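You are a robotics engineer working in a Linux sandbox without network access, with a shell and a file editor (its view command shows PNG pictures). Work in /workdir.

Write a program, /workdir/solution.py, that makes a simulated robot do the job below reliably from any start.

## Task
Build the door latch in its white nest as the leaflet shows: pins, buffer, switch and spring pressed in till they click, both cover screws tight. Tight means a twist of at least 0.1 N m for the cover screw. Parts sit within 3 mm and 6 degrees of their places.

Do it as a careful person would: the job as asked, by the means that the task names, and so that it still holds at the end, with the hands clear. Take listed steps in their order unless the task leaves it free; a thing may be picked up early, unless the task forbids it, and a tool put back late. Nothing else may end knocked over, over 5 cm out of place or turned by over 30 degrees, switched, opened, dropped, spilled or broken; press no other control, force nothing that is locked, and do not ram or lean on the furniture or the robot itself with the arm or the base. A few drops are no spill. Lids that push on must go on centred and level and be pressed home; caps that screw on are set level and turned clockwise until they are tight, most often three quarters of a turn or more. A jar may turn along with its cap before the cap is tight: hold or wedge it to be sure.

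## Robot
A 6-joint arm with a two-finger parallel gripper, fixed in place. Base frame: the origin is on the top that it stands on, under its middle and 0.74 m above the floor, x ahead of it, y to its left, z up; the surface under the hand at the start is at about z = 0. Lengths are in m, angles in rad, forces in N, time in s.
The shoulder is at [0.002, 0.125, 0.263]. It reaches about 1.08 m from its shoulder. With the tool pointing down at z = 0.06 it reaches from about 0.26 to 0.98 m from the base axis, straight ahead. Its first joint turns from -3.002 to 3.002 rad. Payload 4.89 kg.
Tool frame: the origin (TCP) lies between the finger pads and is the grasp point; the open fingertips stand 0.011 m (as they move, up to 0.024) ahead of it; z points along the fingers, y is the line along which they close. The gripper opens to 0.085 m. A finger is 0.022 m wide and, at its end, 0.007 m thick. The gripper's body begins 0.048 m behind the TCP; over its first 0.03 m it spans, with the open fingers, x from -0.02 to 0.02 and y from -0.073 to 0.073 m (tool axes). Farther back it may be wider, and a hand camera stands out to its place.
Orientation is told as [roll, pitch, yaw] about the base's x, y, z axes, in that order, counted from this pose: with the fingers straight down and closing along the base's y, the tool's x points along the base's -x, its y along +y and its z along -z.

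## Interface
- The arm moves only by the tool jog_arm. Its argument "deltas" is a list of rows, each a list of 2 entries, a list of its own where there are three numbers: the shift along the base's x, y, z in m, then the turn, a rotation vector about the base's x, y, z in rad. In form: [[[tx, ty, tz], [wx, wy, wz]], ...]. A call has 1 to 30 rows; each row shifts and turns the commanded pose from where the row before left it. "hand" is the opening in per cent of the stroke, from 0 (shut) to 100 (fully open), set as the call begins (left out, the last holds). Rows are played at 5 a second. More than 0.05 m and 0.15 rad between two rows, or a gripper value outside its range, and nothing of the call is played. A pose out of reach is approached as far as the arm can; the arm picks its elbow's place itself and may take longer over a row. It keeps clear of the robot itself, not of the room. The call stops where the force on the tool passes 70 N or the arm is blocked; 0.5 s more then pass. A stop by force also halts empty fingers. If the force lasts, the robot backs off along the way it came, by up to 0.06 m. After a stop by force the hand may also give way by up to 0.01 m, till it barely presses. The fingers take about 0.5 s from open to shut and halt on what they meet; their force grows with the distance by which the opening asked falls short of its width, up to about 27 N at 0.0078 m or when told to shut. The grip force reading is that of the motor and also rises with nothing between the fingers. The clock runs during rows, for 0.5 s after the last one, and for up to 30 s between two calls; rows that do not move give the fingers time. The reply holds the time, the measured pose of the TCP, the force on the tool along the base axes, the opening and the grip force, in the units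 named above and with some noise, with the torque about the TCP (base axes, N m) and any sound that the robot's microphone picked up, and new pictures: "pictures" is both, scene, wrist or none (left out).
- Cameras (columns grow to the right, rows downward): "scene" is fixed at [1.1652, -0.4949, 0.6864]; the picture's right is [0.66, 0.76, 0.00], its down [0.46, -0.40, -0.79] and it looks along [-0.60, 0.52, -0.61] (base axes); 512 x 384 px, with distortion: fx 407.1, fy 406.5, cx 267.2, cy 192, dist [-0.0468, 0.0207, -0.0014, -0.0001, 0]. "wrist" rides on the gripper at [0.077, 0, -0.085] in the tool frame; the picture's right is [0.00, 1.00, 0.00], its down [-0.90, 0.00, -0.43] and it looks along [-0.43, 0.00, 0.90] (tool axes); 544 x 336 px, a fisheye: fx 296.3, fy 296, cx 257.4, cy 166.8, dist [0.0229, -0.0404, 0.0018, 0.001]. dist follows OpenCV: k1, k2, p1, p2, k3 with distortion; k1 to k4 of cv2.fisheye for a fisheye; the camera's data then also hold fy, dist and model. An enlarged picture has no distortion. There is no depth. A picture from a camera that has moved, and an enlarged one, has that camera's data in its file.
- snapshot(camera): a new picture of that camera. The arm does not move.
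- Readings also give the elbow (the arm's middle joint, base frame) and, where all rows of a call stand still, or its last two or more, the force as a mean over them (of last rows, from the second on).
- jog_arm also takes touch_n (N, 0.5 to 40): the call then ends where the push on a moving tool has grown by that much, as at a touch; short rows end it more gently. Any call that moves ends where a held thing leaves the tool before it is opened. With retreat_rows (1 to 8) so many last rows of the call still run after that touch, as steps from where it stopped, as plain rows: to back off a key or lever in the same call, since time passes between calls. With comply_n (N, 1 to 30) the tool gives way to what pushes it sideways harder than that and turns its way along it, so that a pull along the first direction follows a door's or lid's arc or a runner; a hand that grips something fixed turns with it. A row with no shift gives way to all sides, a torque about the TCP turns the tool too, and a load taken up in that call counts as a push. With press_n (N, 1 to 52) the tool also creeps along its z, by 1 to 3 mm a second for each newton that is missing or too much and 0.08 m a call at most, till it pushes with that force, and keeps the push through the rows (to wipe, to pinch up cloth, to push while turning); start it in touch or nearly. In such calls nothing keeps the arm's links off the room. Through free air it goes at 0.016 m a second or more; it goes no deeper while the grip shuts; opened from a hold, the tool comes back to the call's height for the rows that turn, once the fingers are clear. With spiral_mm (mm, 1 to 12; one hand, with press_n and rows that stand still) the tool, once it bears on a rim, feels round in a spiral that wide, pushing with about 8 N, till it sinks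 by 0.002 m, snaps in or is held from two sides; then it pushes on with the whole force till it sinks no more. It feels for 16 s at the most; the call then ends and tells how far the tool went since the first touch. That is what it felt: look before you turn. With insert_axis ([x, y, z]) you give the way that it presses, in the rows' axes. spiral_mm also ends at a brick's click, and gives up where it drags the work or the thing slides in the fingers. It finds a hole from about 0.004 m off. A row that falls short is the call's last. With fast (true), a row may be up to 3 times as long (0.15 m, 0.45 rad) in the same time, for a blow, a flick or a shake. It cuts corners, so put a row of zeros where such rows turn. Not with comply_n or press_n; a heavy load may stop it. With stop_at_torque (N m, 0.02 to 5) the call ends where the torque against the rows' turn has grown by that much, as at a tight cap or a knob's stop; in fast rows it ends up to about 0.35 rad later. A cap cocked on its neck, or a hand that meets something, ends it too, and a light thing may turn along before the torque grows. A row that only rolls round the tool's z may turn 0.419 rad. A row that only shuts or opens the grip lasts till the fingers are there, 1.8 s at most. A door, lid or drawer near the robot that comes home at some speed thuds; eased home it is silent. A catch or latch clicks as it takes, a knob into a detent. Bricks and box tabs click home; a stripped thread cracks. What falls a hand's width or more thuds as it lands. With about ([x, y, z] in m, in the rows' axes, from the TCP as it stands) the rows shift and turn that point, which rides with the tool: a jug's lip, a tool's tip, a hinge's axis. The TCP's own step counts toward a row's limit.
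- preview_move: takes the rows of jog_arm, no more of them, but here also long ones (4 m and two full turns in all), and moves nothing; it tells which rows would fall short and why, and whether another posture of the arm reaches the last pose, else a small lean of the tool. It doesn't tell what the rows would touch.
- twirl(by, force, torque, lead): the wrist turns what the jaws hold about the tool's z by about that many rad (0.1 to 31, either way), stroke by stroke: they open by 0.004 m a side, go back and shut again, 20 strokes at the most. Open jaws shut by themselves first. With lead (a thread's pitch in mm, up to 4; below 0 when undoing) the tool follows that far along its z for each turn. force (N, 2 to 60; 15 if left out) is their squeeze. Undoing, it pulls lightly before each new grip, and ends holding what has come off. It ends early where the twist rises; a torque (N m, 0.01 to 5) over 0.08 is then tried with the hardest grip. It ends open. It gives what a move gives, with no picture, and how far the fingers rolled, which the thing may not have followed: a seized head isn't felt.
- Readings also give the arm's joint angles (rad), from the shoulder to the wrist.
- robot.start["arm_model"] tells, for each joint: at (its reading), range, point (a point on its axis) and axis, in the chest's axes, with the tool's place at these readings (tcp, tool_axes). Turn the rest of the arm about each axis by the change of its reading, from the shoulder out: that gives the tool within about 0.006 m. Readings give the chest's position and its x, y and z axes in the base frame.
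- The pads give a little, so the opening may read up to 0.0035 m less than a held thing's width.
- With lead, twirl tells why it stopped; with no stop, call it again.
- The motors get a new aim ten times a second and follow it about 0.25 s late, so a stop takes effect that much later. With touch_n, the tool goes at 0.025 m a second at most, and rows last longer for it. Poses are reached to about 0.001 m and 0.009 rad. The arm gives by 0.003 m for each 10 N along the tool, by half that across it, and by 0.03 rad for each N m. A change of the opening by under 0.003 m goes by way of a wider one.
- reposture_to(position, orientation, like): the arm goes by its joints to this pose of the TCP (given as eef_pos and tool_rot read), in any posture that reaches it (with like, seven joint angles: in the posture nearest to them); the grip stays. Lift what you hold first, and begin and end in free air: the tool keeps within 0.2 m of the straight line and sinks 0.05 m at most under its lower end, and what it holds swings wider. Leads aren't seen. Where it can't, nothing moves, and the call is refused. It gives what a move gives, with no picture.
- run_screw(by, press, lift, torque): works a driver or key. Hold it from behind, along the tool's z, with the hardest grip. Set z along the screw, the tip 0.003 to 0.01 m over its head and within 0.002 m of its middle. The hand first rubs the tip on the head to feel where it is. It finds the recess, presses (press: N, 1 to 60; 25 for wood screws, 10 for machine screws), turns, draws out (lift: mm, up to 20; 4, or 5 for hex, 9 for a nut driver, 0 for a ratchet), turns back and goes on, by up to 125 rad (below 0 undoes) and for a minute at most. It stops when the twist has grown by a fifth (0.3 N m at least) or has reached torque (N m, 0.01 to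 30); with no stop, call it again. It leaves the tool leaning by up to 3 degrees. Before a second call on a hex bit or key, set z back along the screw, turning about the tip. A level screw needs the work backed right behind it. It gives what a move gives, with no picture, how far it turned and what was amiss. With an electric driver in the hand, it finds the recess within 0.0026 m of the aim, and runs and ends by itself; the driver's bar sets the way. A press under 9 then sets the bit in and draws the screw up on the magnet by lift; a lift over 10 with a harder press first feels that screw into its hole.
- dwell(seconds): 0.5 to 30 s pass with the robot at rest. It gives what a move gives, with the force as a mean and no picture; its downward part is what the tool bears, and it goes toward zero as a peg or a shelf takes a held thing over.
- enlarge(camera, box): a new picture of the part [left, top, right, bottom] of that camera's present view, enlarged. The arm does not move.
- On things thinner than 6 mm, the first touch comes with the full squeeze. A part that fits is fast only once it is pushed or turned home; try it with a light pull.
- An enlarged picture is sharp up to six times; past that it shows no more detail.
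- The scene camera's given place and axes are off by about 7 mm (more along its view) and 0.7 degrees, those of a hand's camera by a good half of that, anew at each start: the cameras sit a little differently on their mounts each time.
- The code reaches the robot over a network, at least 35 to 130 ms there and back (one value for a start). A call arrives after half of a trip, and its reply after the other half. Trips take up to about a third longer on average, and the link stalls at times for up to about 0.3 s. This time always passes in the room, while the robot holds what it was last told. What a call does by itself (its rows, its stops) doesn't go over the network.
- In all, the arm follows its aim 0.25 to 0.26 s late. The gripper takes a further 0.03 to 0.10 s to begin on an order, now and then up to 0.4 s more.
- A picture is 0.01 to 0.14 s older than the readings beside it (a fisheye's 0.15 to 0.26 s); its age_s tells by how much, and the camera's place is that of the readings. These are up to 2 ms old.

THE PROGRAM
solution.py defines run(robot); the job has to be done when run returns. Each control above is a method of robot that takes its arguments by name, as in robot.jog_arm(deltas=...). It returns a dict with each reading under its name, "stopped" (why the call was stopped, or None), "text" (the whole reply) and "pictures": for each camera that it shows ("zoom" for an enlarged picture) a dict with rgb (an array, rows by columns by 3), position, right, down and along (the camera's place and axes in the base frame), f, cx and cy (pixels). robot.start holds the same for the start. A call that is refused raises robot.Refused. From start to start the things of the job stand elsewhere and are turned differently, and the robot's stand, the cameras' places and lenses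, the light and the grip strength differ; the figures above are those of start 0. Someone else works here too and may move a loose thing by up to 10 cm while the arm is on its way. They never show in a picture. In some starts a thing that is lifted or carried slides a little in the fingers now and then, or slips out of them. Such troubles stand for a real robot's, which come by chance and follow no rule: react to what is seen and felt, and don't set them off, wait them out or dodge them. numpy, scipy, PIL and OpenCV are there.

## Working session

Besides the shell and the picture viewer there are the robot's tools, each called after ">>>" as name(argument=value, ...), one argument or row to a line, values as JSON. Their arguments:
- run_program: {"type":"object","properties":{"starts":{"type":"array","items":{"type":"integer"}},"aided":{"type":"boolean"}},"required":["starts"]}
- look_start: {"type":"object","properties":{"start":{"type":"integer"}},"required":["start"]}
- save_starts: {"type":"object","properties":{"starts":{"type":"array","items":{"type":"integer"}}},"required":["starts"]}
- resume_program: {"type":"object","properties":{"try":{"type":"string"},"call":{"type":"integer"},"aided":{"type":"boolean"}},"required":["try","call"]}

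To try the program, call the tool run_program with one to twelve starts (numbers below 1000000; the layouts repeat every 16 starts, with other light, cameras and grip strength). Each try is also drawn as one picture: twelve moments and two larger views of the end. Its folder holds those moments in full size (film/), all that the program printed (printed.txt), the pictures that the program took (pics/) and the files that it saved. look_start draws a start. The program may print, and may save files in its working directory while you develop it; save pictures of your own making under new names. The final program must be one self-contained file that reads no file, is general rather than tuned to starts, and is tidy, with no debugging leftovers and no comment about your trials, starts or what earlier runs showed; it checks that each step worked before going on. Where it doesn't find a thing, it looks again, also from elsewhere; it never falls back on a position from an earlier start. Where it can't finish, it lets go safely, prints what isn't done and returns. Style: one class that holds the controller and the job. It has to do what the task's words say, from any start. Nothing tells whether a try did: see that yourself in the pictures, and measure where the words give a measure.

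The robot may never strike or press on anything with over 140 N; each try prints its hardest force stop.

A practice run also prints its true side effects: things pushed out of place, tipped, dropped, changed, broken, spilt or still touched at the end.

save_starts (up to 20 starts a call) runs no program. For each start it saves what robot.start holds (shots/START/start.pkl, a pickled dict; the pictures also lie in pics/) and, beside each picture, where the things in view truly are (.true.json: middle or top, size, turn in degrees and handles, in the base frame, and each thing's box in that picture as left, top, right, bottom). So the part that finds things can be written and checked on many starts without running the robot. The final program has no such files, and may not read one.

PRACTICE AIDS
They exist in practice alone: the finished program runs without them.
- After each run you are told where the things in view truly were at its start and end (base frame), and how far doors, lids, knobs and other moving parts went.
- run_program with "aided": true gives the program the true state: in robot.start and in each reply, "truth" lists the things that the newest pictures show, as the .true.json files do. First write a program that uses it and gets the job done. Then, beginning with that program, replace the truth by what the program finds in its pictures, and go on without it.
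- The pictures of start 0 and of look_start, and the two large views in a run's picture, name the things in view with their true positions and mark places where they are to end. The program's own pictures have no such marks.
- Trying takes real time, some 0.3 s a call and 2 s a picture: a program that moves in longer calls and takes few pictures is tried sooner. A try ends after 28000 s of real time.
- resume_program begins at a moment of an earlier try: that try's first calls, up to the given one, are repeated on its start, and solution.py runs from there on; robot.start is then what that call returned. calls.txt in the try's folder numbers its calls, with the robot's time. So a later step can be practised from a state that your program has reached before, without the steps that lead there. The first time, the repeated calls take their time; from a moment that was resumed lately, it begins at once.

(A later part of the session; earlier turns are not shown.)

>>> run_program(
  starts=[64,65,66,67,68,69,70,71,72,73,74,75],
  aided=true,
)

```text
start 64: the program ran to its end; ended at 1788 s after 730 calls; force stops 0; side effects: none; picture: runs/040_start64/film.png
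truly, at the start (base frame, m): latch frame middle [0.476, -0.043, 0.012], turned -146.0 degrees; latch claw middle [0.374, 0.119, 0.008], turned -114.0 degrees; latch pawl middle [0.218, 0.142, 0.008], turned -61.0 degrees; release lever middle [0.397, 0.245, 0.01], turned -101.0 degrees; latch cover middle [0.527, 0.253, 0.009], turned 18.0 degrees; pivot pin middle [0.934, 0.172, 0.015], turned 6.0 degrees; pivot pin middle [0.642, 0.023, 0.015], turned -117.0 degrees; rubber buffer middle [0.77, 0.246, 0.009], turned 79.0 degrees; micro switch middle [0.629, -0.04, 0.008], turned -151.0 degrees; pawl spring middle [0.958, -0.068, 0.007], turned -164.0 degrees; cover screw middle [0.918, 0.016, 0.008], turned 108.0 degrees
truly, at the end (base frame, m): latch frame middle [0.6, 0.12, 0.032], turned 0.0 degrees; latch claw middle [0.587, 0.111, 0.034], turned -1.0 degrees; latch pawl middle [0.624, 0.112, 0.034], turned 1.0 degrees; release lever middle [0.649, 0.119, 0.046], turned 1.0 degrees; latch cover middle [0.6, 0.129, 0.051], turned 0.0 degrees; pivot pin middle [0.574, 0.112, 0.035], turned -61.0 degrees; pawl spring middle [0.643, 0.106, 0.028], turned 0.0 degrees; cover screw middle [0.652, 0.148, 0.048], turned 75.0 degrees; electric cross screwdriver middle [0.924, 0.267, 0.159], turned -16.0 degrees; way bar (green end pushed in: it drives in; red: o middle [0.923, 0.263, 0.108], slid to 0.005 (shut -0.005, open 0.005); leaflet middle [0.64, 0.445, 0.133], turned -5.0 degrees; electric cross screwdriver shaft middle [0.924, 0.268, 0.055], turned to -0.0 degrees (shut 0.0, open 360.0); tool block middle [0.924, 0.268, 0.035], turned -16.0 degrees
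truly, parts that move: way bar (green end pushed in: it drives in; red: o slides from -5 (shut) to 5 (open) mm: 5 at the start, 5 to 5 on the way, 5 at the end; electric cross screwdriver shaft turns from 0 (shut) to 360 (open) degrees: -0 at the start, -0 to -0 on the way, -0 at the end

start 65: the program ran to its end; ended at 2363 s after 907 calls; force stops 0; side effects: none; picture: runs/040_start65/film.png
truly, at the start (base frame, m): latch frame middle [0.36, 0.002, 0.012], turned -87.0 degrees; latch claw middle [0.167, 0.227, 0.008], turned 96.0 degrees; latch pawl middle [0.132, 0.3, 0.008], turned 107.0 degrees; release lever middle [0.414, 0.336, 0.01], turned 126.0 degrees; latch cover middle [0.535, 0.314, 0.009], turned -57.0 degrees; pivot pin middle [0.62, 0.232, 0.015], turned 63.0 degrees; pivot pin middle [0.345, 0.318, 0.015], turned -47.0 degrees; rubber buffer middle [0.745, 0.199, 0.009], turned -63.0 degrees; micro switch middle [0.484, 0.041, 0.008], turned -45.0 degrees; pawl spring middle [0.576, 0.077, 0.007], turned -116.0 degrees; cover screw middle [0.587, 0.164, 0.008], turned 34.0 degrees; cover screw middle [0.641, 0.288, 0.008], turned 151.0 degrees; leaflet middle [0.499, 0.501, 0.133], turned 0.0 degrees; electric cross screwdriver middle [0.762, 0.29, 0.159], turned 22.0 degrees; way bar (green end pushed in: it drives in; red: o middle [0.764, 0.286, 0.108], slid to 0.005 (shut -0.005, open 0.005); electric cross screwdriver shaft middle [0.762, 0.291, 0.055], turned to -0.0 degrees (shut 0.0, open 360.0)
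truly, at the end (base frame, m): latch frame middle [0.45, 0.17, 0.032], turned 0.0 degrees; latch claw middle [0.437, 0.162, 0.034], turned 2.0 degrees; latch pawl middle [0.473, 0.163, 0.034], turned -1.0 degrees; release lever middle [0.499, 0.169, 0.046], turned -1.0 degrees; latch cover middle [0.45, 0.178, 0.051], turned -1.0 degrees; pivot pin middle [0.478, 0.18, 0.035], turned 101.0 degrees; pivot pin middle [0.424, 0.162, 0.035], turned -121.0 degrees; micro switch middle [0.551, 0.066, 0.009], turned -173.0 degrees; pawl spring middle [0.493, 0.156, 0.028], turned 0.0 degrees; cover screw middle [0.504, 0.193, 0.049], turned -140.0 degrees; cover screw middle [0.398, 0.198, 0.047], turned 126.0 degrees; leaflet middle [0.499, 0.501, 0.133], turned 0.0 degrees; electric cross screwdriver middle [0.762, 0.29, 0.159], turned 22.0 degrees; way bar (green end pushed in: it drives in; red: o middle [0.764, 0.286, 0.108], slid to 0.005 (shut -0.005, open 0.005); electric cross screwdriver shaft middle [0.762, 0.291, 0.055], turned to -0.0 degrees (shut 0.0, open 360.0); tool block middle [0.762, 0.291, 0.035], turned 22.0 degrees
truly, parts that move: way bar (green end pushed in: it drives in; red: o slides from -5 (shut) to 5 (open) mm: 5 at the start, 5 to 5 on the way, 5 at the end; electric cross screwdriver shaft turns from 0 (shut) to 360 (open) degrees: -0 at the start, -0 to -0 on the way, -0 at the end
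FAILED switch no switch was found
FAILED screw no screw was found

start 66: the program ran to its end; ended at 436 s after 119 calls; force stops 0; side effects: none; picture: runs/040_start66/film.png
truly, at the start (base frame, m): latch frame middle [0.465, 0.028, 0.012], turned 175.0 degrees; latch claw middle [0.338, 0.333, 0.008], turned -121.0 degrees; latch pawl middle [0.178, 0.164, 0.008], turned -22.0 degrees; release lever middle [0.256, 0.217, 0.01], turned -46.0 degrees; latch cover middle [0.48, 0.347, 0.009], turned 147.0 degrees; pivot pin middle [0.486, 0.121, 0.015], turned 18.0 degrees; pivot pin middle [0.619, 0.148, 0.015], turned -127.0 degrees; rubber buffer middle [0.7, 0.067, 0.009], turned -134.0 degrees; micro switch middle [0.898, 0.14, 0.008], turned -162.0 degrees; pawl spring middle [0.535, 0.115, 0.007], turned -13.0 degrees; leaflet middle [0.466, 0.529, 0.133], turned 0.0 degrees
truly, at the end (base frame, m): latch frame middle [0.491, 0.19, 0.042], turned -22.0 degrees; latch claw middle [0.338, 0.333, 0.008], turned -121.0 degrees; latch pawl middle [0.178, 0.164, 0.008], turned -22.0 degrees; release lever middle [0.256, 0.217, 0.01], turned -46.0 degrees; latch cover middle [0.48, 0.347, 0.009], turned 147.0 degrees; pivot pin middle [0.486, 0.121, 0.015], turned 18.0 degrees; pivot pin middle [0.619, 0.148, 0.015], turned -127.0 degrees; rubber buffer middle [0.7, 0.067, 0.009], turned -134.0 degrees; micro switch middle [0.898, 0.14, 0.008], turned -162.0 degrees; pawl spring middle [0.535, 0.115, 0.007], turned -13.0 degrees; cover screw middle [0.593, 0.065, 0.008], turned 103.0 degrees; cover screw middle [0.663, 0.335, 0.008], turned 106.0 degrees; electric cross screwdriver middle [0.813, 0.315, 0.159], turned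 -32.0 degrees; way bar (green end pushed in: it drives in; red: o middle [0.811, 0.312, 0.108], slid to 0.005 (shut -0.005, open 0.005); leaflet middle [0.466, 0.529, 0.133], turned 0.0 degrees; electric cross screwdriver shaft middle [0.814, 0.316, 0.055], turned to -0.0 degrees (shut 0.0, open 360.0)
truly, parts that move: way bar (green end pushed in: it drives in; red: o slides from -5 (shut) to 5 (open) mm: 5 at the start, 5 to 5 on the way, 5 at the end; electric cross screwdriver shaft turns from 0 (shut) to 360 (open) degrees: -0 at the start, -0 to -0 on the way, -0 at the end
FAILED frame no frame was found

start 67: the program ran to its end; ended at 490 s after 154 calls; force stops 0; side effects: none; picture: runs/040_start67/film.png
truly, at the start (base frame, m): latch frame middle [0.364, 0.047, 0.012], turned -175.0 degrees; latch claw middle [0.413, 0.166, 0.008], turned -23.0 degrees; latch pawl middle [0.15, 0.338, 0.008], turned -10.0 degrees; release lever middle [0.238, 0.303, 0.01], turned 52.0 degrees; latch cover middle [0.359, 0.342, 0.009], turned 27.0 degrees; pivot pin middle [0.552, 0.155, 0.015], turned 24.0 degrees; pivot pin middle [0.486, 0.451, 0.015], turned 134.0 degrees; rubber buffer middle [0.583, 0.399, 0.009], turned 121.0 degrees; micro switch middle [0.515, 0.376, 0.008], turned -60.0 degrees; pawl spring middle [0.741, 0.145, 0.007], turned -165.0 degrees; leaflet middle [0.56, 0.601, 0.133], turned 0.0 degrees
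truly, at the end (base frame, m): latch frame middle [0.489, 0.199, 0.027], turned -3.0 degrees; latch claw middle [0.409, 0.159, 0.008], turned -36.0 degrees; latch pawl middle [0.15, 0.338, 0.008], turned -10.0 degrees; release lever middle [0.238, 0.303, 0.01], turned 52.0 degrees; latch cover middle [0.359, 0.342, 0.009], turned 27.0 degrees; pivot pin middle [0.552, 0.155, 0.015], turned 24.0 degrees; pivot pin middle [0.486, 0.451, 0.015], turned 134.0 degrees; rubber buffer middle [0.583, 0.399, 0.009], turned 121.0 degrees; micro switch middle [0.515, 0.376, 0.008], turned -60.0 degrees; pawl spring middle [0.741, 0.145, 0.007], turned -165.0 degrees; cover screw middle [0.788, 0.121, 0.008], turned 6.0 degrees; cover screw middle [0.581, 0.354, 0.008], turned -15.0 degrees; electric cross screwdriver middle [0.722, 0.412, 0.159], turned -18.0 degrees; way bar (green end pushed in: it drives in; red: o middle [0.72, 0.408, 0.108], slid to 0.005 (shut -0.005, open 0.005); electric cross screwdriver shaft middle [0.722, 0.413, 0.055], turned to -0.0 degrees (shut 0.0, open 360.0); tool block middle [0.722, 0.413, 0.035], turned -18.0 degrees
truly, parts that move: way bar (green end pushed in: it drives in; red: o slides from -5 (shut) to 5 (open) mm: 5 at the start, 5 to 5 on the way, 5 at the end; electric cross screwdriver shaft turns from 0 (shut) to 360 (open) degrees: -0 at the start, -0 to -0 on the way, -0 at the end
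FAILED frame no frame was found

start 68: the program ran to its end; ended at 2552 s after 936 calls; force stops 0; side effects: none; picture: runs/040_start68/film.png
truly, at the start (base frame, m): latch frame middle [0.518, -0.095, 0.012], turned -51.0 degrees; latch claw middle [0.242, -0.088, 0.008], turned 0.0 degrees; latch pawl middle [0.453, 0.031, 0.008], turned 77.0 degrees; release lever middle [0.375, 0.151, 0.01], turned 168.0 degrees; latch cover middle [0.331, 0.041, 0.009], turned -77.0 degrees; pivot pin middle [0.616, -0.102, 0.015], turned 8.0 degrees; pivot pin middle [0.865, 0.121, 0.015], turned 40.0 degrees; rubber buffer middle [0.783, 0.094, 0.009], turned 110.0 degrees; micro switch middle [0.627, 0.198, 0.008], turned -44.0 degrees; pawl spring middle [0.721, -0.115, 0.007], turned 102.0 degrees; cover screw middle [0.742, 0.106, 0.008], turned -111.0 degrees; cover screw middle [0.946, 0.055, 0.008], turned 73.0 degrees; leaflet middle [0.673, 0.375, 0.133], turned -14.0 degrees
truly, at the end (base frame, m): latch frame middle [0.6, 0.07, 0.032], turned 0.0 degrees; latch claw middle [0.587, 0.061, 0.034], turned 0.0 degrees; latch pawl middle [0.623, 0.063, 0.034], turned -1.0 degrees; release lever middle [0.648, 0.069, 0.046], turned -2.0 degrees; latch cover middle [0.6, 0.079, 0.051], turned 0.0 degrees; pivot pin middle [0.628, 0.08, 0.035], turned -101.0 degrees; micro switch middle [0.572, 0.089, 0.029], turned 0.0 degrees; pawl spring middle [0.643, 0.056, 0.028], turned 0.0 degrees; cover screw middle [0.548, 0.098, 0.047], turned 135.0 degrees; cover screw middle [0.652, 0.098, 0.048], turned 37.0 degrees; leaflet middle [0.673, 0.375, 0.133], turned -14.0 degrees; electric cross screwdriver middle [0.957, 0.144, 0.159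], turned 19.0 degrees; way bar (green end pushed in: it drives in; red: o middle [0.959, 0.14, 0.108], slid to 0.005 (shut -0.005, open 0.005); electric cross screwdriver shaft middle [0.957, 0.145, 0.055], turned to -0.0 degrees (shut 0.0, open 360.0); tool block middle [0.957, 0.145, 0.035], turned 19.0 degrees
truly, parts that move: way bar (green end pushed in: it drives in; red: o slides from -5 (shut) to 5 (open) mm: 5 at the start, 5 to 5 on the way, 5 at the end; electric cross screwdriver shaft turns from 0 (shut) to 360 (open) degrees: -0 at the start, -0 to -0 on the way, -0 at the end
FAILED pin no pin was found

start 69: the program ran to its end; ended at 664 s after 256 calls; force stops 0; side effects: none; picture: runs/040_start69/film.png
truly, at the start (base frame, m): latch frame middle [0.296, -0.421, 0.012], turned -102.0 degrees; latch claw middle [0.269, -0.28, 0.008], turned -116.0 degrees; latch pawl middle [0.236, -0.084, 0.008], turned -139.0 degrees; release lever middle [0.272, -0.183, 0.01], turned -129.0 degrees; latch cover middle [0.499, -0.168, 0.009], turned 131.0 degrees; pivot pin middle [0.367, -0.292, 0.015], turned -100.0 degrees; pivot pin middle [0.605, -0.351, 0.015], turned -110.0 degrees; rubber buffer middle [0.398, -0.463, 0.009], turned -171.0 degrees; micro switch middle [0.398, -0.603, 0.008], turned -124.0 degrees; pawl spring middle [0.624, -0.293, 0.007], turned 100.0 degrees; cover screw middle [0.61, -0.31, 0.008], turned 165.0 degrees; cover screw middle [0.706, -0.491, 0.008], turned 93.0 degrees
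truly, at the end (base frame, m): latch frame middle [0.3, -0.409, 0.012], turned -4.0 degrees; latch claw middle [0.269, -0.28, 0.008], turned -116.0 degrees; latch pawl middle [0.236, -0.084, 0.008], turned -139.0 degrees; release lever middle [0.272, -0.183, 0.01], turned -129.0 degrees; latch cover middle [0.499, -0.168, 0.009], turned 131.0 degrees; pivot pin middle [0.367, -0.292, 0.015], turned -100.0 degrees; pivot pin middle [0.605, -0.351, 0.015], turned -110.0 degrees; rubber buffer middle [0.398, -0.463, 0.009], turned -171.0 degrees; micro switch middle [0.398, -0.603, 0.008], turned -124.0 degrees; pawl spring middle [0.624, -0.293, 0.007], turned 100.0 degrees; cover screw middle [0.61, -0.31, 0.008], turned 165.0 degrees; cover screw middle [0.706, -0.491, 0.008], turned 93.0 degrees
truly, parts that move: way bar (green end pushed in: it drives in; red: o slides from -5 (shut) to 5 (open) mm: 5 at the start, 5 to 5 on the way, 5 at the end; electric cross screwdriver shaft turns from 0 (shut) to 360 (open) degrees: -0 at the start, -0 to -0 on the way, -0 at the end
FAILED frame the frame would not go in

start 70: the program ran to its end; ended at 2353 s after 853 calls; force stops 0; side effects: none; picture: runs/040_start70/film.png
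truly, at the start (base frame, m): latch frame middle [0.34, 0.16, 0.012], turned -4.0 degrees; latch claw middle [0.469, 0.081, 0.008], turned -41.0 degrees; latch pawl middle [0.158, 0.249, 0.008], turned -105.0 degrees; release lever middle [0.392, 0.276, 0.01], turned -109.0 degrees; latch cover middle [0.389, 0.425, 0.009], turned 109.0 degrees; pivot pin middle [0.884, 0.281, 0.015], turned 41.0 degrees; pivot pin middle [0.659, 0.194, 0.015], turned 132.0 degrees; rubber buffer middle [0.678, 0.101, 0.009], turned -107.0 degrees; micro switch middle [0.555, 0.374, 0.008], turned -136.0 degrees; pawl spring middle [0.951, 0.106, 0.007], turned 130.0 degrees; cover screw middle [0.525, 0.09, 0.008], turned 169.0 degrees; cover screw middle [0.764, 0.062, 0.008], turned -22.0 degrees
truly, at the end (base frame, m): latch frame middle [0.55, 0.22, 0.032], turned 0.0 degrees; latch claw middle [0.537, 0.212, 0.034], turned 0.0 degrees; latch pawl middle [0.574, 0.213, 0.034], turned -1.0 degrees; release lever middle [0.599, 0.219, 0.046], turned 1.0 degrees; latch cover middle [0.55, 0.229, 0.051], turned -1.0 degrees; pivot pin middle [0.524, 0.212, 0.035], turned -108.0 degrees; pivot pin middle [0.578, 0.23, 0.035], turned 78.0 degrees; pawl spring middle [0.593, 0.206, 0.028], turned -1.0 degrees; cover screw middle [0.498, 0.248, 0.047], turned 76.0 degrees; cover screw middle [0.724, 0.231, 0.004], turned -65.0 degrees; electric cross screwdriver middle [0.835, 0.349, 0.159], turned -8.0 degrees; way bar (green end pushed in: it drives in; red: o middle [0.834, 0.344, 0.108], slid to 0.005 (shut -0.005, open 0.005); electric cross screwdriver shaft middle [0.835, 0.349, 0.055], turned to -0.0 degrees (shut 0.0, open 360.0); tool block middle [0.835, 0.35, 0.035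], turned -8.0 degrees; leaflet middle [0.711, 0.513, 0.133], turned 2.0 degrees
truly, parts that move: way bar (green end pushed in: it drives in; red: o slides from -5 (shut) to 5 (open) mm: 5 at the start, 5 to 5 on the way, 5 at the end; electric cross screwdriver shaft turns from 0 (shut) to 360 (open) degrees: -0 at the start, -0 to -0 on the way, -0 at the end
FAILED screw the screw cannot be gripped where it lies

start 71: the program ran to its end; ended at 2048 s after 827 calls; force stops 0; side effects: none; picture: runs/040_start71/film.png
truly, at the start (base frame, m): latch frame middle [0.341, 0.017, 0.012], turned 60.0 degrees; latch claw middle [0.319, 0.24, 0.008], turned -106.0 degrees; latch pawl middle [0.574, 0.233, 0.008], turned -81.0 degrees; release lever middle [0.407, 0.149, 0.01], turned -157.0 degrees; latch cover middle [0.723, 0.225, 0.009], turned -57.0 degrees; pivot pin middle [0.809, 0.202, 0.015], turned 161.0 degrees; pivot pin middle [0.668, -0.029, 0.015], turned 110.0 degrees; rubber buffer middle [0.751, -0.046, 0.009], turned 69.0 degrees; micro switch middle [0.522, 0.009, 0.008], turned -136.0 degrees; pawl spring middle [0.73, 0.098, 0.007], turned 114.0 degrees; cover screw middle [0.975, 0.156, 0.008], turned 172.0 degrees; cover screw middle [0.97, 0.11, 0.008], turned 177.0 degrees; leaflet middle [0.631, 0.447, 0.133], turned -4.0 degrees
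truly, at the end (base frame, m): latch frame middle [0.6, 0.12, 0.032], turned 0.0 degrees; latch claw middle [0.587, 0.111, 0.034], turned -2.0 degrees; latch pawl middle [0.621, 0.113, 0.033], turned 5.0 degrees; release lever middle [0.647, 0.119, 0.046], turned -1.0 degrees; latch cover middle [0.729, 0.224, 0.014], turned -35.0 degrees; pivot pin middle [0.574, 0.112, 0.035], turned 116.0 degrees; pivot pin middle [0.641, -0.024, 0.006], turned -176.0 degrees; rubber buffer middle [0.6, 0.137, 0.029], turned 54.0 degrees; micro switch middle [0.572, 0.139, 0.029], turned 0.0 degrees; pawl spring middle [0.643, 0.106, 0.028], turned 0.0 degrees; cover screw middle [0.548, 0.148, 0.047], turned 5.0 degrees; cover screw middle [0.956, 0.188, 0.004], turned -179.0 degrees; leaflet middle [0.631, 0.447, 0.133], turned -4.0 degrees; electric cross screwdriver middle [0.931, 0.225, 0.159], turned 15.0 degrees; way bar (green end pushed in: it drives in; red: o middle [0.932, 0.22, 0.108], slid to 0.005 (shut -0.005, open 0.005); tool block middle [0.931, 0.226, 0.035], turned 15.0 degrees
truly, parts that move: way bar (green end pushed in: it drives in; red: o slides from -5 (shut) to 5 (open) mm: 5 at the start, 5 to 5 on the way, 5 at the end; electric cross screwdriver shaft turns from 0 (shut) to 360 (open) degrees: -0 at the start, -0 to -0 on the way, -0 at the end
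FAILED pin no pin was found
FAILED cover no cover was found
FAILED screw no screw was found

start 72: the program ran to its end; ended at 451 s after 126 calls; force stops 0; side effects: none; picture: runs/040_start72/film.png
truly, at the start (base frame, m): latch frame middle [0.349, -0.62, 0.012], turned 105.0 degrees; latch claw middle [0.161, -0.954, 0.008], turned 105.0 degrees; latch pawl middle [0.213, -0.801, 0.008], turned 175.0 degrees; release lever middle [0.311, -0.836, 0.01], turned 11.0 degrees; latch cover middle [0.137, -0.496, 0.009], turned 42.0 degrees; pivot pin middle [0.413, -0.466, 0.015], turned 10.0 degrees; pivot pin middle [0.367, -0.39, 0.015], turned -6.0 degrees; rubber buffer middle [0.187, -0.357, 0.009], turned -160.0 degrees; micro switch middle [0.455, -0.526, 0.008], turned -12.0 degrees; pawl spring middle [0.345, -0.495, 0.007], turned -155.0 degrees; cover screw middle [0.298, -0.229, 0.008], turned -15.0 degrees; cover screw middle [0.383, -0.499, 0.008], turned -35.0 degrees; electric cross screwdriver middle [0.081, -0.318, 0.159], turned 68.0 degrees; way bar (green end pushed in: it drives in; red: o middle [0.085, -0.32, 0.109], slid to 0.005 (shut -0.005, open 0.005); electric cross screwdriver shaft middle [0.08, -0.318, 0.055], turned to -0.0 degrees (shut 0.0, open 360.0); tool block middle [0.08, -0.318, 0.035], turned 68.0 degrees
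truly, at the end (base frame, m): latch frame middle [0.309, -0.606, 0.024], turned 89.0 degrees; latch claw middle [0.161, -0.954, 0.008], turned 105.0 degrees; latch pawl middle [0.213, -0.801, 0.008], turned 175.0 degrees; release lever middle [0.311, -0.836, 0.01], turned 11.0 degrees; latch cover middle [0.137, -0.496, 0.009], turned 42.0 degrees; pivot pin middle [0.413, -0.466, 0.015], turned 10.0 degrees; pivot pin middle [0.367, -0.39, 0.015], turned -6.0 degrees; rubber buffer middle [0.187, -0.357, 0.009], turned -160.0 degrees; micro switch middle [0.455, -0.526, 0.008], turned -12.0 degrees; pawl spring middle [0.345, -0.495, 0.007], turned -155.0 degrees; cover screw middle [0.298, -0.229, 0.008], turned -15.0 degrees; cover screw middle [0.383, -0.499, 0.008], turned -35.0 degrees; electric cross screwdriver middle [0.081, -0.318, 0.159], turned 68.0 degrees; way bar (green end pushed in: it drives in; red: o middle [0.085, -0.32, 0.109], slid to 0.005 (shut -0.005, open 0.005); electric cross screwdriver shaft middle [0.08, -0.318, 0.055], turned to -0.0 degrees (shut 0.0, open 360.0); tool block middle [0.08, -0.318, 0.035], turned 68.0 degrees
truly, parts that move: way bar (green end pushed in: it drives in; red: o slides from -5 (shut) to 5 (open) mm: 5 at the start, 5 to 5 on the way, 5 at the end; electric cross screwdriver shaft turns from 0 (shut) to 360 (open) degrees: -0 at the start, -0 to -0 on the way, -0 at the end
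FAILED frame no frame was found

start 73: the program ran to its end; ended at 3057 s after 1037 calls; force stops 0; side effects: none; picture: runs/040_start73/film.png
truly, at the start (base frame, m): latch frame middle [0.487, 0.103, 0.012], turned -91.0 degrees; latch claw middle [0.146, 0.217, 0.008], turned -167.0 degrees; latch pawl middle [0.367, 0.187, 0.008], turned 71.0 degrees; release lever middle [0.439, 0.42, 0.01], turned -88.0 degrees; latch cover middle [0.371, 0.3, 0.009], turned -88.0 degrees; pivot pin middle [0.571, 0.179, 0.015], turned -85.0 degrees; pivot pin middle [0.692, 0.042, 0.015], turned 165.0 degrees; rubber buffer middle [0.604, 0.216, 0.009], turned 76.0 degrees; micro switch middle [0.524, 0.396, 0.008], turned 56.0 degrees; pawl spring middle [0.617, 0.271, 0.006], turned -180.0 degrees; cover screw middle [0.659, 0.369, 0.008], turned 110.0 degrees; cover screw middle [0.758, 0.145, 0.008], turned -119.0 degrees
truly, at the end (base frame, m): latch frame middle [0.5, 0.27, 0.032], turned 0.0 degrees; latch claw middle [0.488, 0.262, 0.033], turned 1.0 degrees; latch pawl middle [0.524, 0.262, 0.034], turned 3.0 degrees; release lever middle [0.55, 0.27, 0.046], turned 3.0 degrees; latch cover middle [0.5, 0.278, 0.051], turned 2.0 degrees; pivot pin middle [0.528, 0.28, 0.035], turned -32.0 degrees; pivot pin middle [0.462, 0.032, 0.006], turned -82.0 degrees; micro switch middle [0.513, 0.39, 0.009], turned 40.0 degrees; pawl spring middle [0.543, 0.256, 0.028], turned 0.0 degrees; cover screw middle [0.459, 0.409, 0.004], turned -53.0 degrees; cover screw middle [0.552, 0.298, 0.048], turned -62.0 degrees; electric cross screwdriver middle [0.74, 0.388, 0.159], turned -8.0 degrees; way bar (green end pushed in: it drives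 in; red: o middle [0.74, 0.383, 0.108], slid to 0.005 (shut -0.005, open 0.005); electric cross screwdriver shaft middle [0.74, 0.389, 0.055], turned to -0.0 degrees (shut 0.0, open 360.0); tool block middle [0.741, 0.389, 0.035], turned -8.0 degrees; leaflet middle [0.512, 0.6, 0.133], turned 2.0 degrees
truly, parts that move: way bar (green end pushed in: it drives in; red: o slides from -5 (shut) to 5 (open) mm: 5 at the start, 5 to 5 on the way, 5 at the end; electric cross screwdriver shaft turns from 0 (shut) to 360 (open) degrees: -0 at the start, -0 to -0 on the way, -0 at the end
FAILED switch no switch was found
FAILED cover no cover was found
FAILED screw the screw cannot be gripped where it lies

start 74: the program ran to its end; ended at 2464 s after 930 calls; force stops 0; side effects: none; picture: runs/040_start74/film.png
truly, at the start (base frame, m): latch frame middle [0.11, 0.399, 0.012], turned -57.0 degrees; latch claw middle [-0.093, 0.48, 0.008], turned -25.0 degrees; latch pawl middle [0.029, 0.549, 0.008], turned 165.0 degrees; release lever middle [0.208, 0.246, 0.01], turned 94.0 degrees; latch cover middle [0.124, 0.709, 0.009], turned 17.0 degrees; pivot pin middle [0.259, 0.704, 0.015], turned -33.0 degrees; pivot pin middle [0.062, 0.635, 0.015], turned 82.0 degrees; rubber buffer middle [0.437, 0.809, 0.008], turned 141.0 degrees; micro switch middle [0.3, 0.538, 0.008], turned 14.0 degrees; pawl spring middle [0.273, 0.475, 0.007], turned 118.0 degrees; cover screw middle [0.441, 0.619, 0.008], turned 42.0 degrees; cover screw middle [0.368, 0.713, 0.01], turned 65.0 degrees
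truly, at the end (base frame, m): latch frame middle [0.198, 0.58, 0.032], turned 45.0 degrees; latch claw middle [0.195, 0.564, 0.034], turned 45.0 degrees; latch pawl middle [0.219, 0.591, 0.034], turned 43.0 degrees; release lever middle [0.233, 0.613, 0.046], turned 42.0 degrees; latch cover middle [0.192, 0.586, 0.051], turned 45.0 degrees; pivot pin middle [0.21, 0.607, 0.035], turned 33.0 degrees; pivot pin middle [0.185, 0.556, 0.035], turned 40.0 degrees; pawl spring middle [0.238, 0.6, 0.028], turned 45.0 degrees; cover screw middle [0.215, 0.636, 0.048], turned 111.0 degrees; cover screw middle [0.141, 0.562, 0.048], turned -56.0 degrees; electric cross screwdriver middle [0.243, 0.844, 0.159], turned 27.0 degrees; way bar (green end pushed in: it drives in; red: o middle [0.246, 0.84, 0.108], slid to 0.005 (shut -0.005, open 0.005); electric cross screwdriver shaft middle [0.243, 0.844, 0.055], turned to -0.0 degrees (shut 0.0, open 360.0); tool block middle [0.243, 0.845, 0.035], turned 27.0 degrees; leaflet middle [-0.029, 0.825, 0.133], turned 41.0 degrees
truly, parts that move: way bar (green end pushed in: it drives in; red: o slides from -5 (shut) to 5 (open) mm: 5 at the start, 5 to 5 on the way, 5 at the end; electric cross screwdriver shaft turns from 0 (shut) to 360 (open) degrees: -0 at the start, -0 to -0 on the way, -0 at the end
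FAILED cover no cover was found

start 75: the program ran to its end; ended at 578 s after 178 calls; force stops 0; side effects: none; picture: runs/040_start75/film.png
truly, at the start (base frame, m): latch frame middle [0.473, -0.793, 0.012], turned 37.0 degrees; latch claw middle [0.348, -0.749, 0.008], turned 19.0 degrees; latch pawl middle [0.347, -0.861, 0.008], turned 48.0 degrees; release lever middle [0.195, -0.74, 0.01], turned 27.0 degrees; latch cover middle [0.111, -0.674, 0.009], turned 38.0 degrees; pivot pin middle [0.248, -0.369, 0.015], turned -140.0 degrees; pivot pin middle [0.463, -0.663, 0.015], turned 27.0 degrees; rubber buffer middle [0.293, -0.529, 0.009], turned -177.0 degrees; micro switch middle [0.157, -0.358, 0.008], turned 45.0 degrees; pawl spring middle [0.111, -0.564, 0.007], turned -96.0 degrees; cover screw middle [0.203, -0.523, 0.005], turned 159.0 degrees; cover screw middle [0.147, -0.549, 0.008], turned -150.0 degrees; electric cross screwdriver middle [-0.014, -0.464, 0.159], turned 131.0 degrees; way bar (green end pushed in: it drives in; red: o middle [-0.01, -0.461, 0.108], slid to 0.005 (shut -0.005, open 0.005); electric cross screwdriver shaft middle [-0.014, -0.465, 0.055], turned to -0.0 degrees (shut 0.0, open 360.0); tool block middle [-0.015, -0.465, 0.035], turned 131.0 degrees
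truly, at the end (base frame, m): latch frame middle [0.282, -0.7, 0.026], turned -135.0 degrees; latch claw middle [0.348, -0.749, 0.008], turned 19.0 degrees; latch pawl middle [0.347, -0.861, 0.008], turned 48.0 degrees; release lever middle [0.187, -0.743, 0.01], turned 22.0 degrees; latch cover middle [0.111, -0.674, 0.009], turned 38.0 degrees; pivot pin middle [0.248, -0.369, 0.015], turned -140.0 degrees; pivot pin middle [0.463, -0.663, 0.015], turned 27.0 degrees; rubber buffer middle [0.293, -0.529, 0.009], turned -177.0 degrees; micro switch middle [0.157, -0.358, 0.008], turned 45.0 degrees; pawl spring middle [0.111, -0.564, 0.007], turned -96.0 degrees; cover screw middle [0.203, -0.523, 0.005], turned 159.0 degrees; cover screw middle [0.147, -0.549, 0.008], turned -150.0 degrees; electric cross screwdriver middle [-0.014, -0.464, 0.159], turned 131.0 degrees; leaflet middle [-0.095, -0.759, 0.133], turned 128.0 degrees; way bar (green end pushed in: it drives in; red: o middle [-0.01, -0.461, 0.108], slid to 0.005 (shut -0.005, open 0.005); electric cross screwdriver shaft middle [-0.014, -0.465, 0.055], turned to -0.0 degrees (shut 0.0, open 360.0)
truly, parts that move: way bar (green end pushed in: it drives in; red: o slides from -5 (shut) to 5 (open) mm: 5 at the start, 5 to 5 on the way, 5 at the end; electric cross screwdriver shaft turns from 0 (shut) to 360 (open) degrees: -0 at the start, -0 to -0 on the way, -0 at the end
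FAILED frame the frame would not go in
```

```bash
cd /workdir && sed -n 1,400p src/ctrl.py
```

```text
from parts import *

STILL, DOWN = [[0, 0, 0], [0, 0, 0]], [0, 0, -1]
WHOLE_TABLE = [(x * side, 125 * side - 15) for side in (1, -1) for x in (-330, -110, 110, 330)]
TIGHT = 0.22
LOW_THINGS = 58
MARGINS = {"leaflet": 9, "tool": 6, "stand": 5, "tray": 1.5, "nest": 0.8}


class Unfinished(Exception):
    """A step that could not be done."""


class Slipped(Exception):
    """The fingers have lost what they held, above the place given."""


class LatchBuilder:
    """Drives the arm and builds the latch."""

    def __init__(self, robot):
        self.robot = robot
        self.shapes = kit_shapes()
        self.rests = {kind: resting_poses(self.shapes[kind]) for kind in GRIPS}
        self.clicked, self.lost, self.failures = False, None, []
        self.note(robot.start)
        self.measure_arm(robot.start)
        self.hand_picture = make_view(robot.start["pictures"]["wrist"])
        self.given_mount = inv(self.tool) @ self.hand_picture.cam
        self.mount = self.given_mount.copy()
        self.opening = STROKE
        self.grey = None
        self.fixed = {"stand": self.thing("stand", np.eye(4))}
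        self.loose, self.built, self.held = [], [], None

    def thing(self, kind, where, agreement=1.0):
        return Bag(kind=kind, shape=self.shapes[kind], where=where, agreement=agreement, sure=False)

    def known(self):
        return [*self.fixed.values(), *self.built, *self.loose]

    # ----- readings and kinematics -----

    def note(self, reply):
        """Takes the readings of a reply over."""
        self.reply = reply
        self.tool = pose(np.array(reply["eef_pos"]) * 1000)
        self.tool[:3, :3] = Rotation.from_euler("xyz", reply["tool_rot"]).as_matrix() @ FINGERS_DOWN[:3, :3]
        self.force = np.array(reply["ft_force"], float)
        self.width = reply["width"] * 1000
        self.clicked |= any(sound in reply.get("heard", "") for sound in ("snap", "click"))
        return reply

    def measure_arm(self, start):
        """The lengths of the arm's links, from its model."""
        model = start["arm_model"]
        points = np.array(model["point"]) * 1000 + np.array(start["chest position"]) * 1000
        tcp = (np.array(model["tcp"]) + start["chest position"]) * 1000
        side, out, down = np.array(model["axis"][1]), -np.array(model["axis"][5]), np.array(model["axis"][6])

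        def across(v):
            return np.linalg.norm(v - (v @ side) * side)

        self.arm = Bag(foot=points[0], offset=(points[6] - points[0]) @ side, upper=across(points[3] - points[1]),
                       fore=across(points[4] - points[3]), wrist=(points[6] - points[4]) @ out,
                       hand=(tcp - points[4]) @ down)

    def posture(self, tool):
        """The arm, elbow up, with its tool at this pose; None where it does not reach.

        `reach` and `play` tell in mm how far the arm's stretch and its other joints are from their limits;
        `links` are the arm's pieces as (end, end, radius)."""
        arm = self.arm
        wrist = tool[:3, 3] - arm.hand * tool[:3, 2]
        radius = np.linalg.norm((wrist - arm.foot)[:2])
        if radius < arm.offset + 20:
            return None
        swing = heading(wrist - arm.foot) - np.arcsin(arm.offset / radius)
        out, side = np.array([np.cos(swing), np.sin(swing), 0]), np.array([-np.sin(swing), np.cos(swing), 0])
        link = unit(np.cross(tool[:3, 2], side))
        knuckle = wrist - arm.wrist * link
        r, h = (knuckle - arm.foot) @ out, knuckle[2] - arm.foot[2]
        span = np.hypot(r, h)
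        if not (r > 0 and 100 < span < arm.upper + arm.fore):
            return None
        rise = np.arctan2(h, r) + np.arccos((arm.upper ** 2 + span ** 2 - arm.fore ** 2) / (2 * arm.upper * span))
        upper, shift = arm.upper * (np.cos(rise) * out + np.sin(rise) * UP), arm.offset * side
        roll = np.arctan2(np.cross(-link, tool[:3, 0]) @ tool[:3, 2], -link @ tool[:3, 0])
        links = ((wrist, knuckle, 58), (knuckle, knuckle - shift, 58), (knuckle - shift, arm.foot + upper, 72),
                 (arm.foot + shift + upper, arm.foot + shift + 0.4 * upper, 72))
        to_pole = min(line_gap(POLE, a * (1, 1, 0), b * (1, 1, 0)) - thickness for a, b, thickness in links[1:3])
        reach = min(span - 160, arm.upper + arm.fore - 3 - span, upper @ out + 260, to_pole)
        play = 60 * min(3.03 - abs(roll), 0.98 - abs(tool[:3, 2] @ side), swing + 2.1)
        return Bag(roll=roll, span=span, links=links, reach=reach, play=play, to_pole=to_pole)

    # ----- keeping clear -----

    def obstacles(self, without=None, near=None):
        """Points (x, y, z, margin) on all known things: many of them near a place, and fewer all over."""
        clouds = []
        for thing in self.known():
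            if thing is not without:
                cloud = apply(thing.where, thing.shape.cloud)
                clouds.append(np.column_stack([cloud, np.full(len(cloud), MARGINS.get(thing.kind, 0.0))]))
        points = np.vstack(clouds)
        rough = points[(points[:, 2] > LOW_THINGS) | (np.arange(len(points)) % 7 == 0)]
        fine = rough if near is None else points[np.linalg.norm(points[:, :2] - near[:2], axis=1) < 60]
        return Bag(fine=fine, rough=rough[rough[:, 2] > 8], tall=rough[rough[:, 2] > LOW_THINGS][::3])

    def clearance(self, tool, boxes, obstacles, least=-99.0, reserve=5.0):
        """How far the hand and arm stay from the table and the obstacles; it stops looking below `least`."""
        arm = self.posture(tool)
        if arm is None or min(arm.reach, arm.play) < reserve:
            return -99.0
        up = tool[2, :3]
        gap = min(tool[2, 3] + np.minimum(up * low, up * high)[[0, 2]].sum() - abs(up[1]) * high[1] - 1.5 * margin
                  for low, high, margin in boxes)
        for points, group in ((obstacles.fine, boxes[:2]), (obstacles.rough, boxes[2:])):
            if gap < least:
                return gap
            local = points.copy()
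            local[:, :3] = (points[:, :3] - tool[:3, 3]) @ tool[:3, :3]
            local[:, 1] = np.abs(local[:, 1])
            local = local[(local[:, 1] < 100) & (np.abs(local[:, 0]) < 130)]
            gap = min([gap] + [box_gap(local, low, high) - margin for low, high, margin in group])
        if gap < least:
            return gap
        return min([gap] + [min(line_gap(obstacles.tall, a, b), min(a[2], b[2]) - LOW_THINGS) - radius
                            for a, b, radius in arm.links])

    def hazard(self, tool, boxes, obstacles):
        """What speaks against a pose of the tool; infinite where it is out of reach or touches something."""
        gap = self.clearance(tool, boxes, obstacles, 0.4)
        if gap < 0.4:
            return np.inf
        arm = self.posture(tool)
        return (4 * np.exp(-gap / 1.2) + 3 * angle_between(tool[:3, 2], -UP) + 0.1 * abs(arm.roll)
                + 2 * max(abs(arm.roll) - 2.5, 0) + max(arm.span - 785, 185 - arm.span, 0) / 20)

    # ----- moving -----

    def jog(self, goals, settle=0, **options):
        """Plays a list of tool poses, each within one row's limits of the one before; False if it was stopped."""
        rows, last = [], self.tool
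        for goal in goals:
            rows.append([((goal[:3, 3] - last[:3, 3]) / 1000).tolist(), rotvec(goal @ inv(last)).tolist()])
            last = goal
        rows += [STILL] * settle
        for first in range(0, len(rows), 30):
            self.note(self.robot.jog_arm(deltas=rows[first:first + 30], hand=self.opening / STROKE * 100, **options))
            if self.held and self.width < 1.5:
                under, self.held = (self.tool @ self.held.where)[:3, 3] * (1, 1, 0), None
                raise Slipped(under)
            if self.reply["stopped"] or "out of reach" in self.reply["text"]:
                return False
        return True

    @staticmethod
    def line(start, goal, step=48.0):
        """Poses along the straight way from start to goal."""
        shift, turn = goal[:3, 3] - start[:3, 3], rotvec(goal @ inv(start))
        count = int(np.ceil(max(np.linalg.norm(shift) / step, np.linalg.norm(turn) / 0.145, 1)))
        return [shifted(turned(start, turn * k / count, start[:3, 3]), shift * k / count) for k in range(1, count + 1)]

    def arc(self, start, goal):
        """Poses from start to goal that swing round the robot's foot and keep the wrist within its range."""
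        foot = self.arm.foot * (1, 1, 0)
        ends = []
        for tool in (start, goal):
            state = self.posture(tool)
            roll = state.roll if state else self.reply["joint angles"][-1]
            azimuth = heading(tool[:3, 3] - foot)
            local = flat(0, 0, 0, -azimuth) @ shifted(tool, -foot) @ flat(0, 0, 0, -roll)
            ends.append((azimuth, roll, local))
        (a0, r0, l0), (a1, r1, l1) = ends
        shift, turn = l1[:3, 3] - l0[:3, 3], rotvec(l1 @ inv(l0))
        for count in itertools.count(max(1, int(abs(r1 - r0 - a1 + a0) / 0.2))):
            goals = [shifted(flat(0, 0, 0, a0 + (a1 - a0) * s) @ shifted(turned(l0, turn * s, l0[:3, 3]), shift * s)
                             @ flat(0, 0, 0, r0 + (r1 - r0) * s), foot) for s in np.linspace(0, 1, count + 1)]
            if all(len(self.line(a, b)) == 1 for a, b in zip(goals, goals[1:])):
                return goals[1:]

    def raised(self, tool, height):
        """The pose lifted to at least this height, and drawn into the arm's reach."""
        tool = shifted(tool, (0, 0, max(height - tool[2, 3], 0)))
        outward = (tool[:3, 3] - self.arm.foot) * (1, 1, 0)
        step = unit(outward) * (10 if np.linalg.norm(outward) < 450 else -10)
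        for _ in range(25):
            arm = self.posture(tool)
            if arm and arm.reach > 4:
                break
            tool = shifted(tool, np.cross(UP, 5 * unit(outward)) if arm and arm.to_pole <= 4 else step)
        return tool

    def room(self, tool, obstacles, least=-99.0, reserve=0.0):
        """The clearance of the hand as it is now, and of what it holds."""
        openings = sorted((self.width, self.width if self.held else self.opening))
        gap = self.clearance(tool, hand_boxes(*openings), obstacles, least, reserve)
        if self.held and gap >= least:
            where, hull = tool @ self.held.where, self.held.shape.hull
            local = np.column_stack([apply(inv(where), obstacles.rough[:, :3]), obstacles.rough[:, 3]])
            gap = min(gap, lowest(self.held.shape, where), box_gap(local, hull.min(0), hull.max(0)))
        return gap

    def route(self, goal):
        """The lowest way to a pose that keeps clear of everything, the more so away from its ends; None if none does."""
        obstacles = self.obstacles()
        ends = [(end, self.room(end, obstacles) - 1) for end in (self.tool, goal)]

        def clear(tool, slope):
            wanted = np.clip(min(gap + slope * remoteness(tool, end) for end, gap in ends), 0.3, 14)
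            return remoteness(tool, self.tool) < 12 or self.room(tool, obstacles, wanted) >= wanted

        for slope, height in itertools.product((0.08, 0), (0, 80, 100, 150, 220, 290, 360)):
            first, last = self.raised(self.tool, height), self.raised(goal, height)
            corners = [self.tool, first, first, *(self.raised(tool, 0) for tool in self.arc(first, last)), last, goal]
            path = [tool for a, b in zip(corners, corners[1:]) for tool in self.line(a, b)]
            if all(clear(between, slope) for a, b in zip([self.tool] + path, path) for between in self.line(a, b, 20)):
                return path
        return None

    def travel(self, goal):
        """Goes to a pose through free air; False if there is no way, or if it was stopped and has gone back."""
        start, path = self.tool, self.route(goal)
        if path and not self.jog(path, settle=2):
            path = [start] + path
            last = int(np.argmin([remoteness(self.tool, passed) for passed in path]))
            back = path[:max(last, 1)][::-1]
            self.jog(self.line(self.tool, back[0]) + back[1:], settle=2)
            return False
        return bool(path)

    def move(self, goal, tolerance=0.7):
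        """Goes straight to a pose till the fingertips, or what they hold, are within the tolerance on each axis."""
        point = self.held.where[:3, 3] if self.held else (0, 0, tip_reach(self.opening))
        for _ in range(14):
            error = np.abs(apply(goal, point) - apply(self.tool, point))
            if np.all(error < tolerance) and np.linalg.norm(rotvec(goal @ inv(self.tool))) < 0.02:
                break
            if not self.jog(self.line(self.tool, goal, 5), 2, touch_n=6):
                return False
        return True

    def feel(self, goal, force, step=2.5):
        """Goes gently towards a pose till it meets a force; True if it met none."""
        return self.jog(self.line(self.tool, goal, step), 2, touch_n=force)

    def press(self, force, rows=5, **options):
        self.jog([], rows, press_n=force, insert_axis=DOWN, **options)

    def rise(self, height=40):
        self.jog(self.line(self.tool, self.raised(shifted(self.tool, height * UP), 0), 12), settle=2)

    def set_opening(self, opening):
        self.opening = float(np.clip(opening, 0, STROKE))
        self.jog([], settle=3)

    # ----- looking -----

    def look(self, points, margin=8.0):
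        """An enlarged picture of the hand camera that holds these points."""
        self.hand_picture.cam = self.tool @ self.mount
        uv = project(self.hand_picture, np.array(points))
        pad = margin * pixels_per_mm(self.hand_picture, np.mean(points, 0))
        h, w = self.hand_picture.rgb.shape[:2]
        half = np.clip(np.ptp(uv, axis=0).max() / 2 + pad, 40, h / 2 - 1)
        centre = np.clip((uv.min(0) + uv.max(0)) / 2, half, (w - 1 - half, h - 1 - half))
        box = np.round(np.r_[centre - half, centre + half]).astype(int).tolist()
        view = make_view(self.robot.enlarge(camera="wrist", box=box)["pictures"]["zoom"])
        view.tool = view.cam @ inv(self.given_mount)
        view.tool[:3, 3] = self.tool[:3, 3]
        view.cam = view.tool @ self.mount
        view.tone = None if self.grey is None else tones(view, self.grey)
        opening = self.held.width if self.held else self.width
        view.screens = [(self.shapes["finger"], view.tool @ flat(0, 0, 0, side) @ flat(0, opening / 2, tip_reach(opening))
                         @ LEAFLET_UP) for side in (0, np.pi)]
        return view

    def aim(self, target, distance, azimuth, tilt, rise=0.1, aside=0.0):
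        """The tool's pose from which the camera sees a point `tilt` off the vertical, `rise` above its middle."""
        along = self.mount[:3, 2]
        squint = np.arctan2(-along[0], along[2]) - rise
        tool = flat(0, 0, 0, azimuth) @ pose(turn=(0, squint - tilt, 0)) @ FINGERS_DOWN
        ray = np.array([np.cos(azimuth) * np.sin(tilt), np.sin(azimuth) * np.sin(tilt), -np.cos(tilt)])
        return shifted(tool, np.asarray(target) - distance * ray - apply(tool, self.mount[:3, 3]) + aside * tool[:3, 1])

    def go_to_see(self, target, distance, tilts=(0.35, 0.1, 0.6, 0.85), azimuth=None, avoid=(), **aiming):
        """Brings the camera to where it has a free view of a point, from another side than the views to avoid."""
        obstacles = self.obstacles()
        outward = heading(target - self.arm.foot)
        options = []
        for rank, tilt in enumerate(tilts):
            for side in outward + np.radians(np.arange(-180, 180, 20)):
                tool = self.aim(target, distance, side, tilt, **aiming)
                eye = apply(tool, self.mount[:3, 3])
                if self.room(tool, obstacles, 15, 5) < 15:
                    continue
                arm = self.posture(tool)
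                cost = rank + max(arm.span - 770, 260 - arm.span, 0) / 30 + 0.3 * abs(arm.roll)
                cost += 0 if azimuth is None else 2 * abs(wrap(side - azimuth))
                cost += 5 * sum(max(0.55 - angle_between(eye - target, view.cam[:3, 3] - target), 0) * 4 for view in avoid)
                cost += 10 * (line_gap(obstacles.rough, eye, target + 45 * unit(eye - target)) < 10)
                options.append((cost, tool))
        return any(self.travel(tool) for _, tool in sorted(options, key=lambda option: option[0])[:6])

    # ----- finding the fixed things -----

    def maps(self, views, hue):
        return [(view, likeness(tones(view, table_colour([view]) if view.tool is None else self.grey), hue))
                for view in views]

    def find_nest(self):
        """Finds the nest in the scene camera's picture, and then from above."""
        scene = make_view(self.robot.start["pictures"]["scene"])
        for _ in range(3):
            rough = locate(self.maps([scene], None), patch(70, 47, NEST_TOP), rim(98, 75, NEST_TOP), self.arm.foot,
                           1100, 8, np.radians(np.arange(0, 180, 7.5)))[1][:3, 3]
            self.jog(self.line(self.tool, self.raised(self.tool, 340)))
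            if self.go_to_see(rough, 440, (0.05, 0.25, 0.45), rise=0.2):
                view = self.look([rough], 130)
                found = [fit(self.shapes["nest"], where, [view], (3, 3, 8, 1e-4, 1e-4, 0.1), (4, 3, 2, 1.5, 1))
                         for _, where in match(self.shapes["nest"], spun(np.eye(4), 120), [view], rough, 70, 1.5)[:6]]
                best = max(found, key=lambda item: item.agreement)
                if best.agreement > 0.5:
                    self.fixed["nest"] = self.thing("nest", shifted(best.where, (0, 0, -best.where[2, 3])))
                    return scene, view
            scene = make_view(self.robot.snapshot(camera="scene")["pictures"]["scene"])
        raise Unfinished("the nest was not found")

    def overview(self, spots):
        """Pictures from high above of these places in the nest's frame."""
        views = []
        for spot in spots:
            centre = apply(self.fixed["nest"].where, (*spot, 0))
            if np.linalg.norm((centre - self.arm.foot)[:2]) > 110 and self.go_to_see(
                    centre, 450, (0.05, 0.2, 0.35, 0.5, 0.65), rise=0.2):
                views.append(self.look([centre], 160))
        return views

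    def find_furniture(self, views):
        """Finds the leaflet, the tray and the screwdriver in its block, all of which the arm must spare."""
        nest, close = self.fixed["nest"].where, [view for view in views if view.tool is not None]

        def sheet(half, foot):
            return np.array([(x, z * 135 / 265 - 96.5, z) for z in range(40, 250, 40) for x in (-half, half)]
                            + [(x, foot * 135 / 265 - 96.5, max(foot, 0)) for x in np.linspace(-half, half, 14)])

        found = {}
        paper = [(view, cv2.morphologyEx(white, cv2.MORPH_CLOSE, np.ones((int(view.f[0] / 15),) * 2, np.uint8)))
                 for view, white in self.maps(views, None)]
        score, where = locate(paper, sheet(203, 8), sheet(222, -24), nest[:3, 3], 600, 5, np.radians(np.arange(0, 360, 2)))
        found["leaflet"] = score, [where @ LEAFLET_UP]
        score, where = locate(self.maps(close, HUES["tray"]), patch(78, 38, TRAY_TOP), rim(92, 52, TRAY_TOP),
                              nest[:3, 3], 500, 4, np.radians(np.arange(0, 180, 5)))
        found["tray"] = score, [where, where @ flat(0, 0, 0, np.pi)]
        score, where = locate(self.maps(views, HUES["tool"]), np.vstack([patch(15, 15, z) for z in (130, 170, 210)]),
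                              rim(34, 34, 170), nest[:3, 3], 600, 5, [0])
        where = locate(self.maps(close, HUES["block"]), rim(46, 29, 69), rim(62, 44, 70), where[:3, 3], 25, 2.5,
                       np.radians(np.arange(0, 180, 4)))[1]
        found["tool"] = score, [where]
        for kind, (score, poses) in found.items():
            if score > 0.2:
                fits = [fit(self.shapes[kind], where, close, (9, 9, 1e-3, 1e-5, 1e-5, 0.06), (12, 8, 6, 4, 3, 2, 1.5))
                        for where in poses]
                self.fixed[kind] = self.thing(kind, max(fits, key=lambda item: item.agreement).where)

    def calibrate(self, views):
        """Looks at the nest from several sides and works out its pose and how the camera really sits."""
        nest = self.fixed["nest"]
        centre = apply(nest.where, (0, 0, NEST_TOP))
        outward, close = heading(centre - self.arm.foot), []
        for azimuth, aside, tilt in ((-1.5, 0, 0.35), (0, 95, 0.3), (0, -95, 0.3), (1.5, 0, 0.55)):
            if self.go_to_see(centre, 230, (tilt, 0.15), outward + azimuth, aside=aside):
                close.append(self.look(apply(nest.where, rim(78, 55, NEST_TOP)), 6))
        best, dice = None, np.random.default_rng(0)
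        for attempt in range(24):
            guess = self.given_mount @ pose(dice.normal(0, 5, 3) * (attempt > 1))
            found = fit_with_camera(nest.shape, nest.where @ flat(0, 0, 0, np.pi * attempt), views + close, guess,
                                    self.given_mount, (30, 30, 0.2, 1e-5, 1e-5, 0.3))
            best = max(best or found, found, key=lambda item: item.agreement)
            if attempt > 2 and attempt % 2 and best.agreement > 0.8:
                break
        if len(close) < 3 or best.agreement < 0.6:
            raise Unfinished("the nest was not seen well enough")
        nest.where, self.mount = best.where, best.mount
        for view in views + close:
            self.remount(view)

    def remount(self, view):
        view.cam = view.tool @ self.mount

    # ----- finding the parts -----

    def mask(self, views, things):
        """Takes the pixels of these things, and of the fingers, out of the pictures' free parts."""
        for view in views:
            taken = [silhouette(view, shape, where, 3) for shape, where in view.screens]
            for thing in things:
                if thing.kind in ("nest", "tray") or thing.kind == "frame" and any(thing is t for t in self.built):
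                    taken.append(drawn_edges(view, thing.shape, thing.where, 3.5))
```

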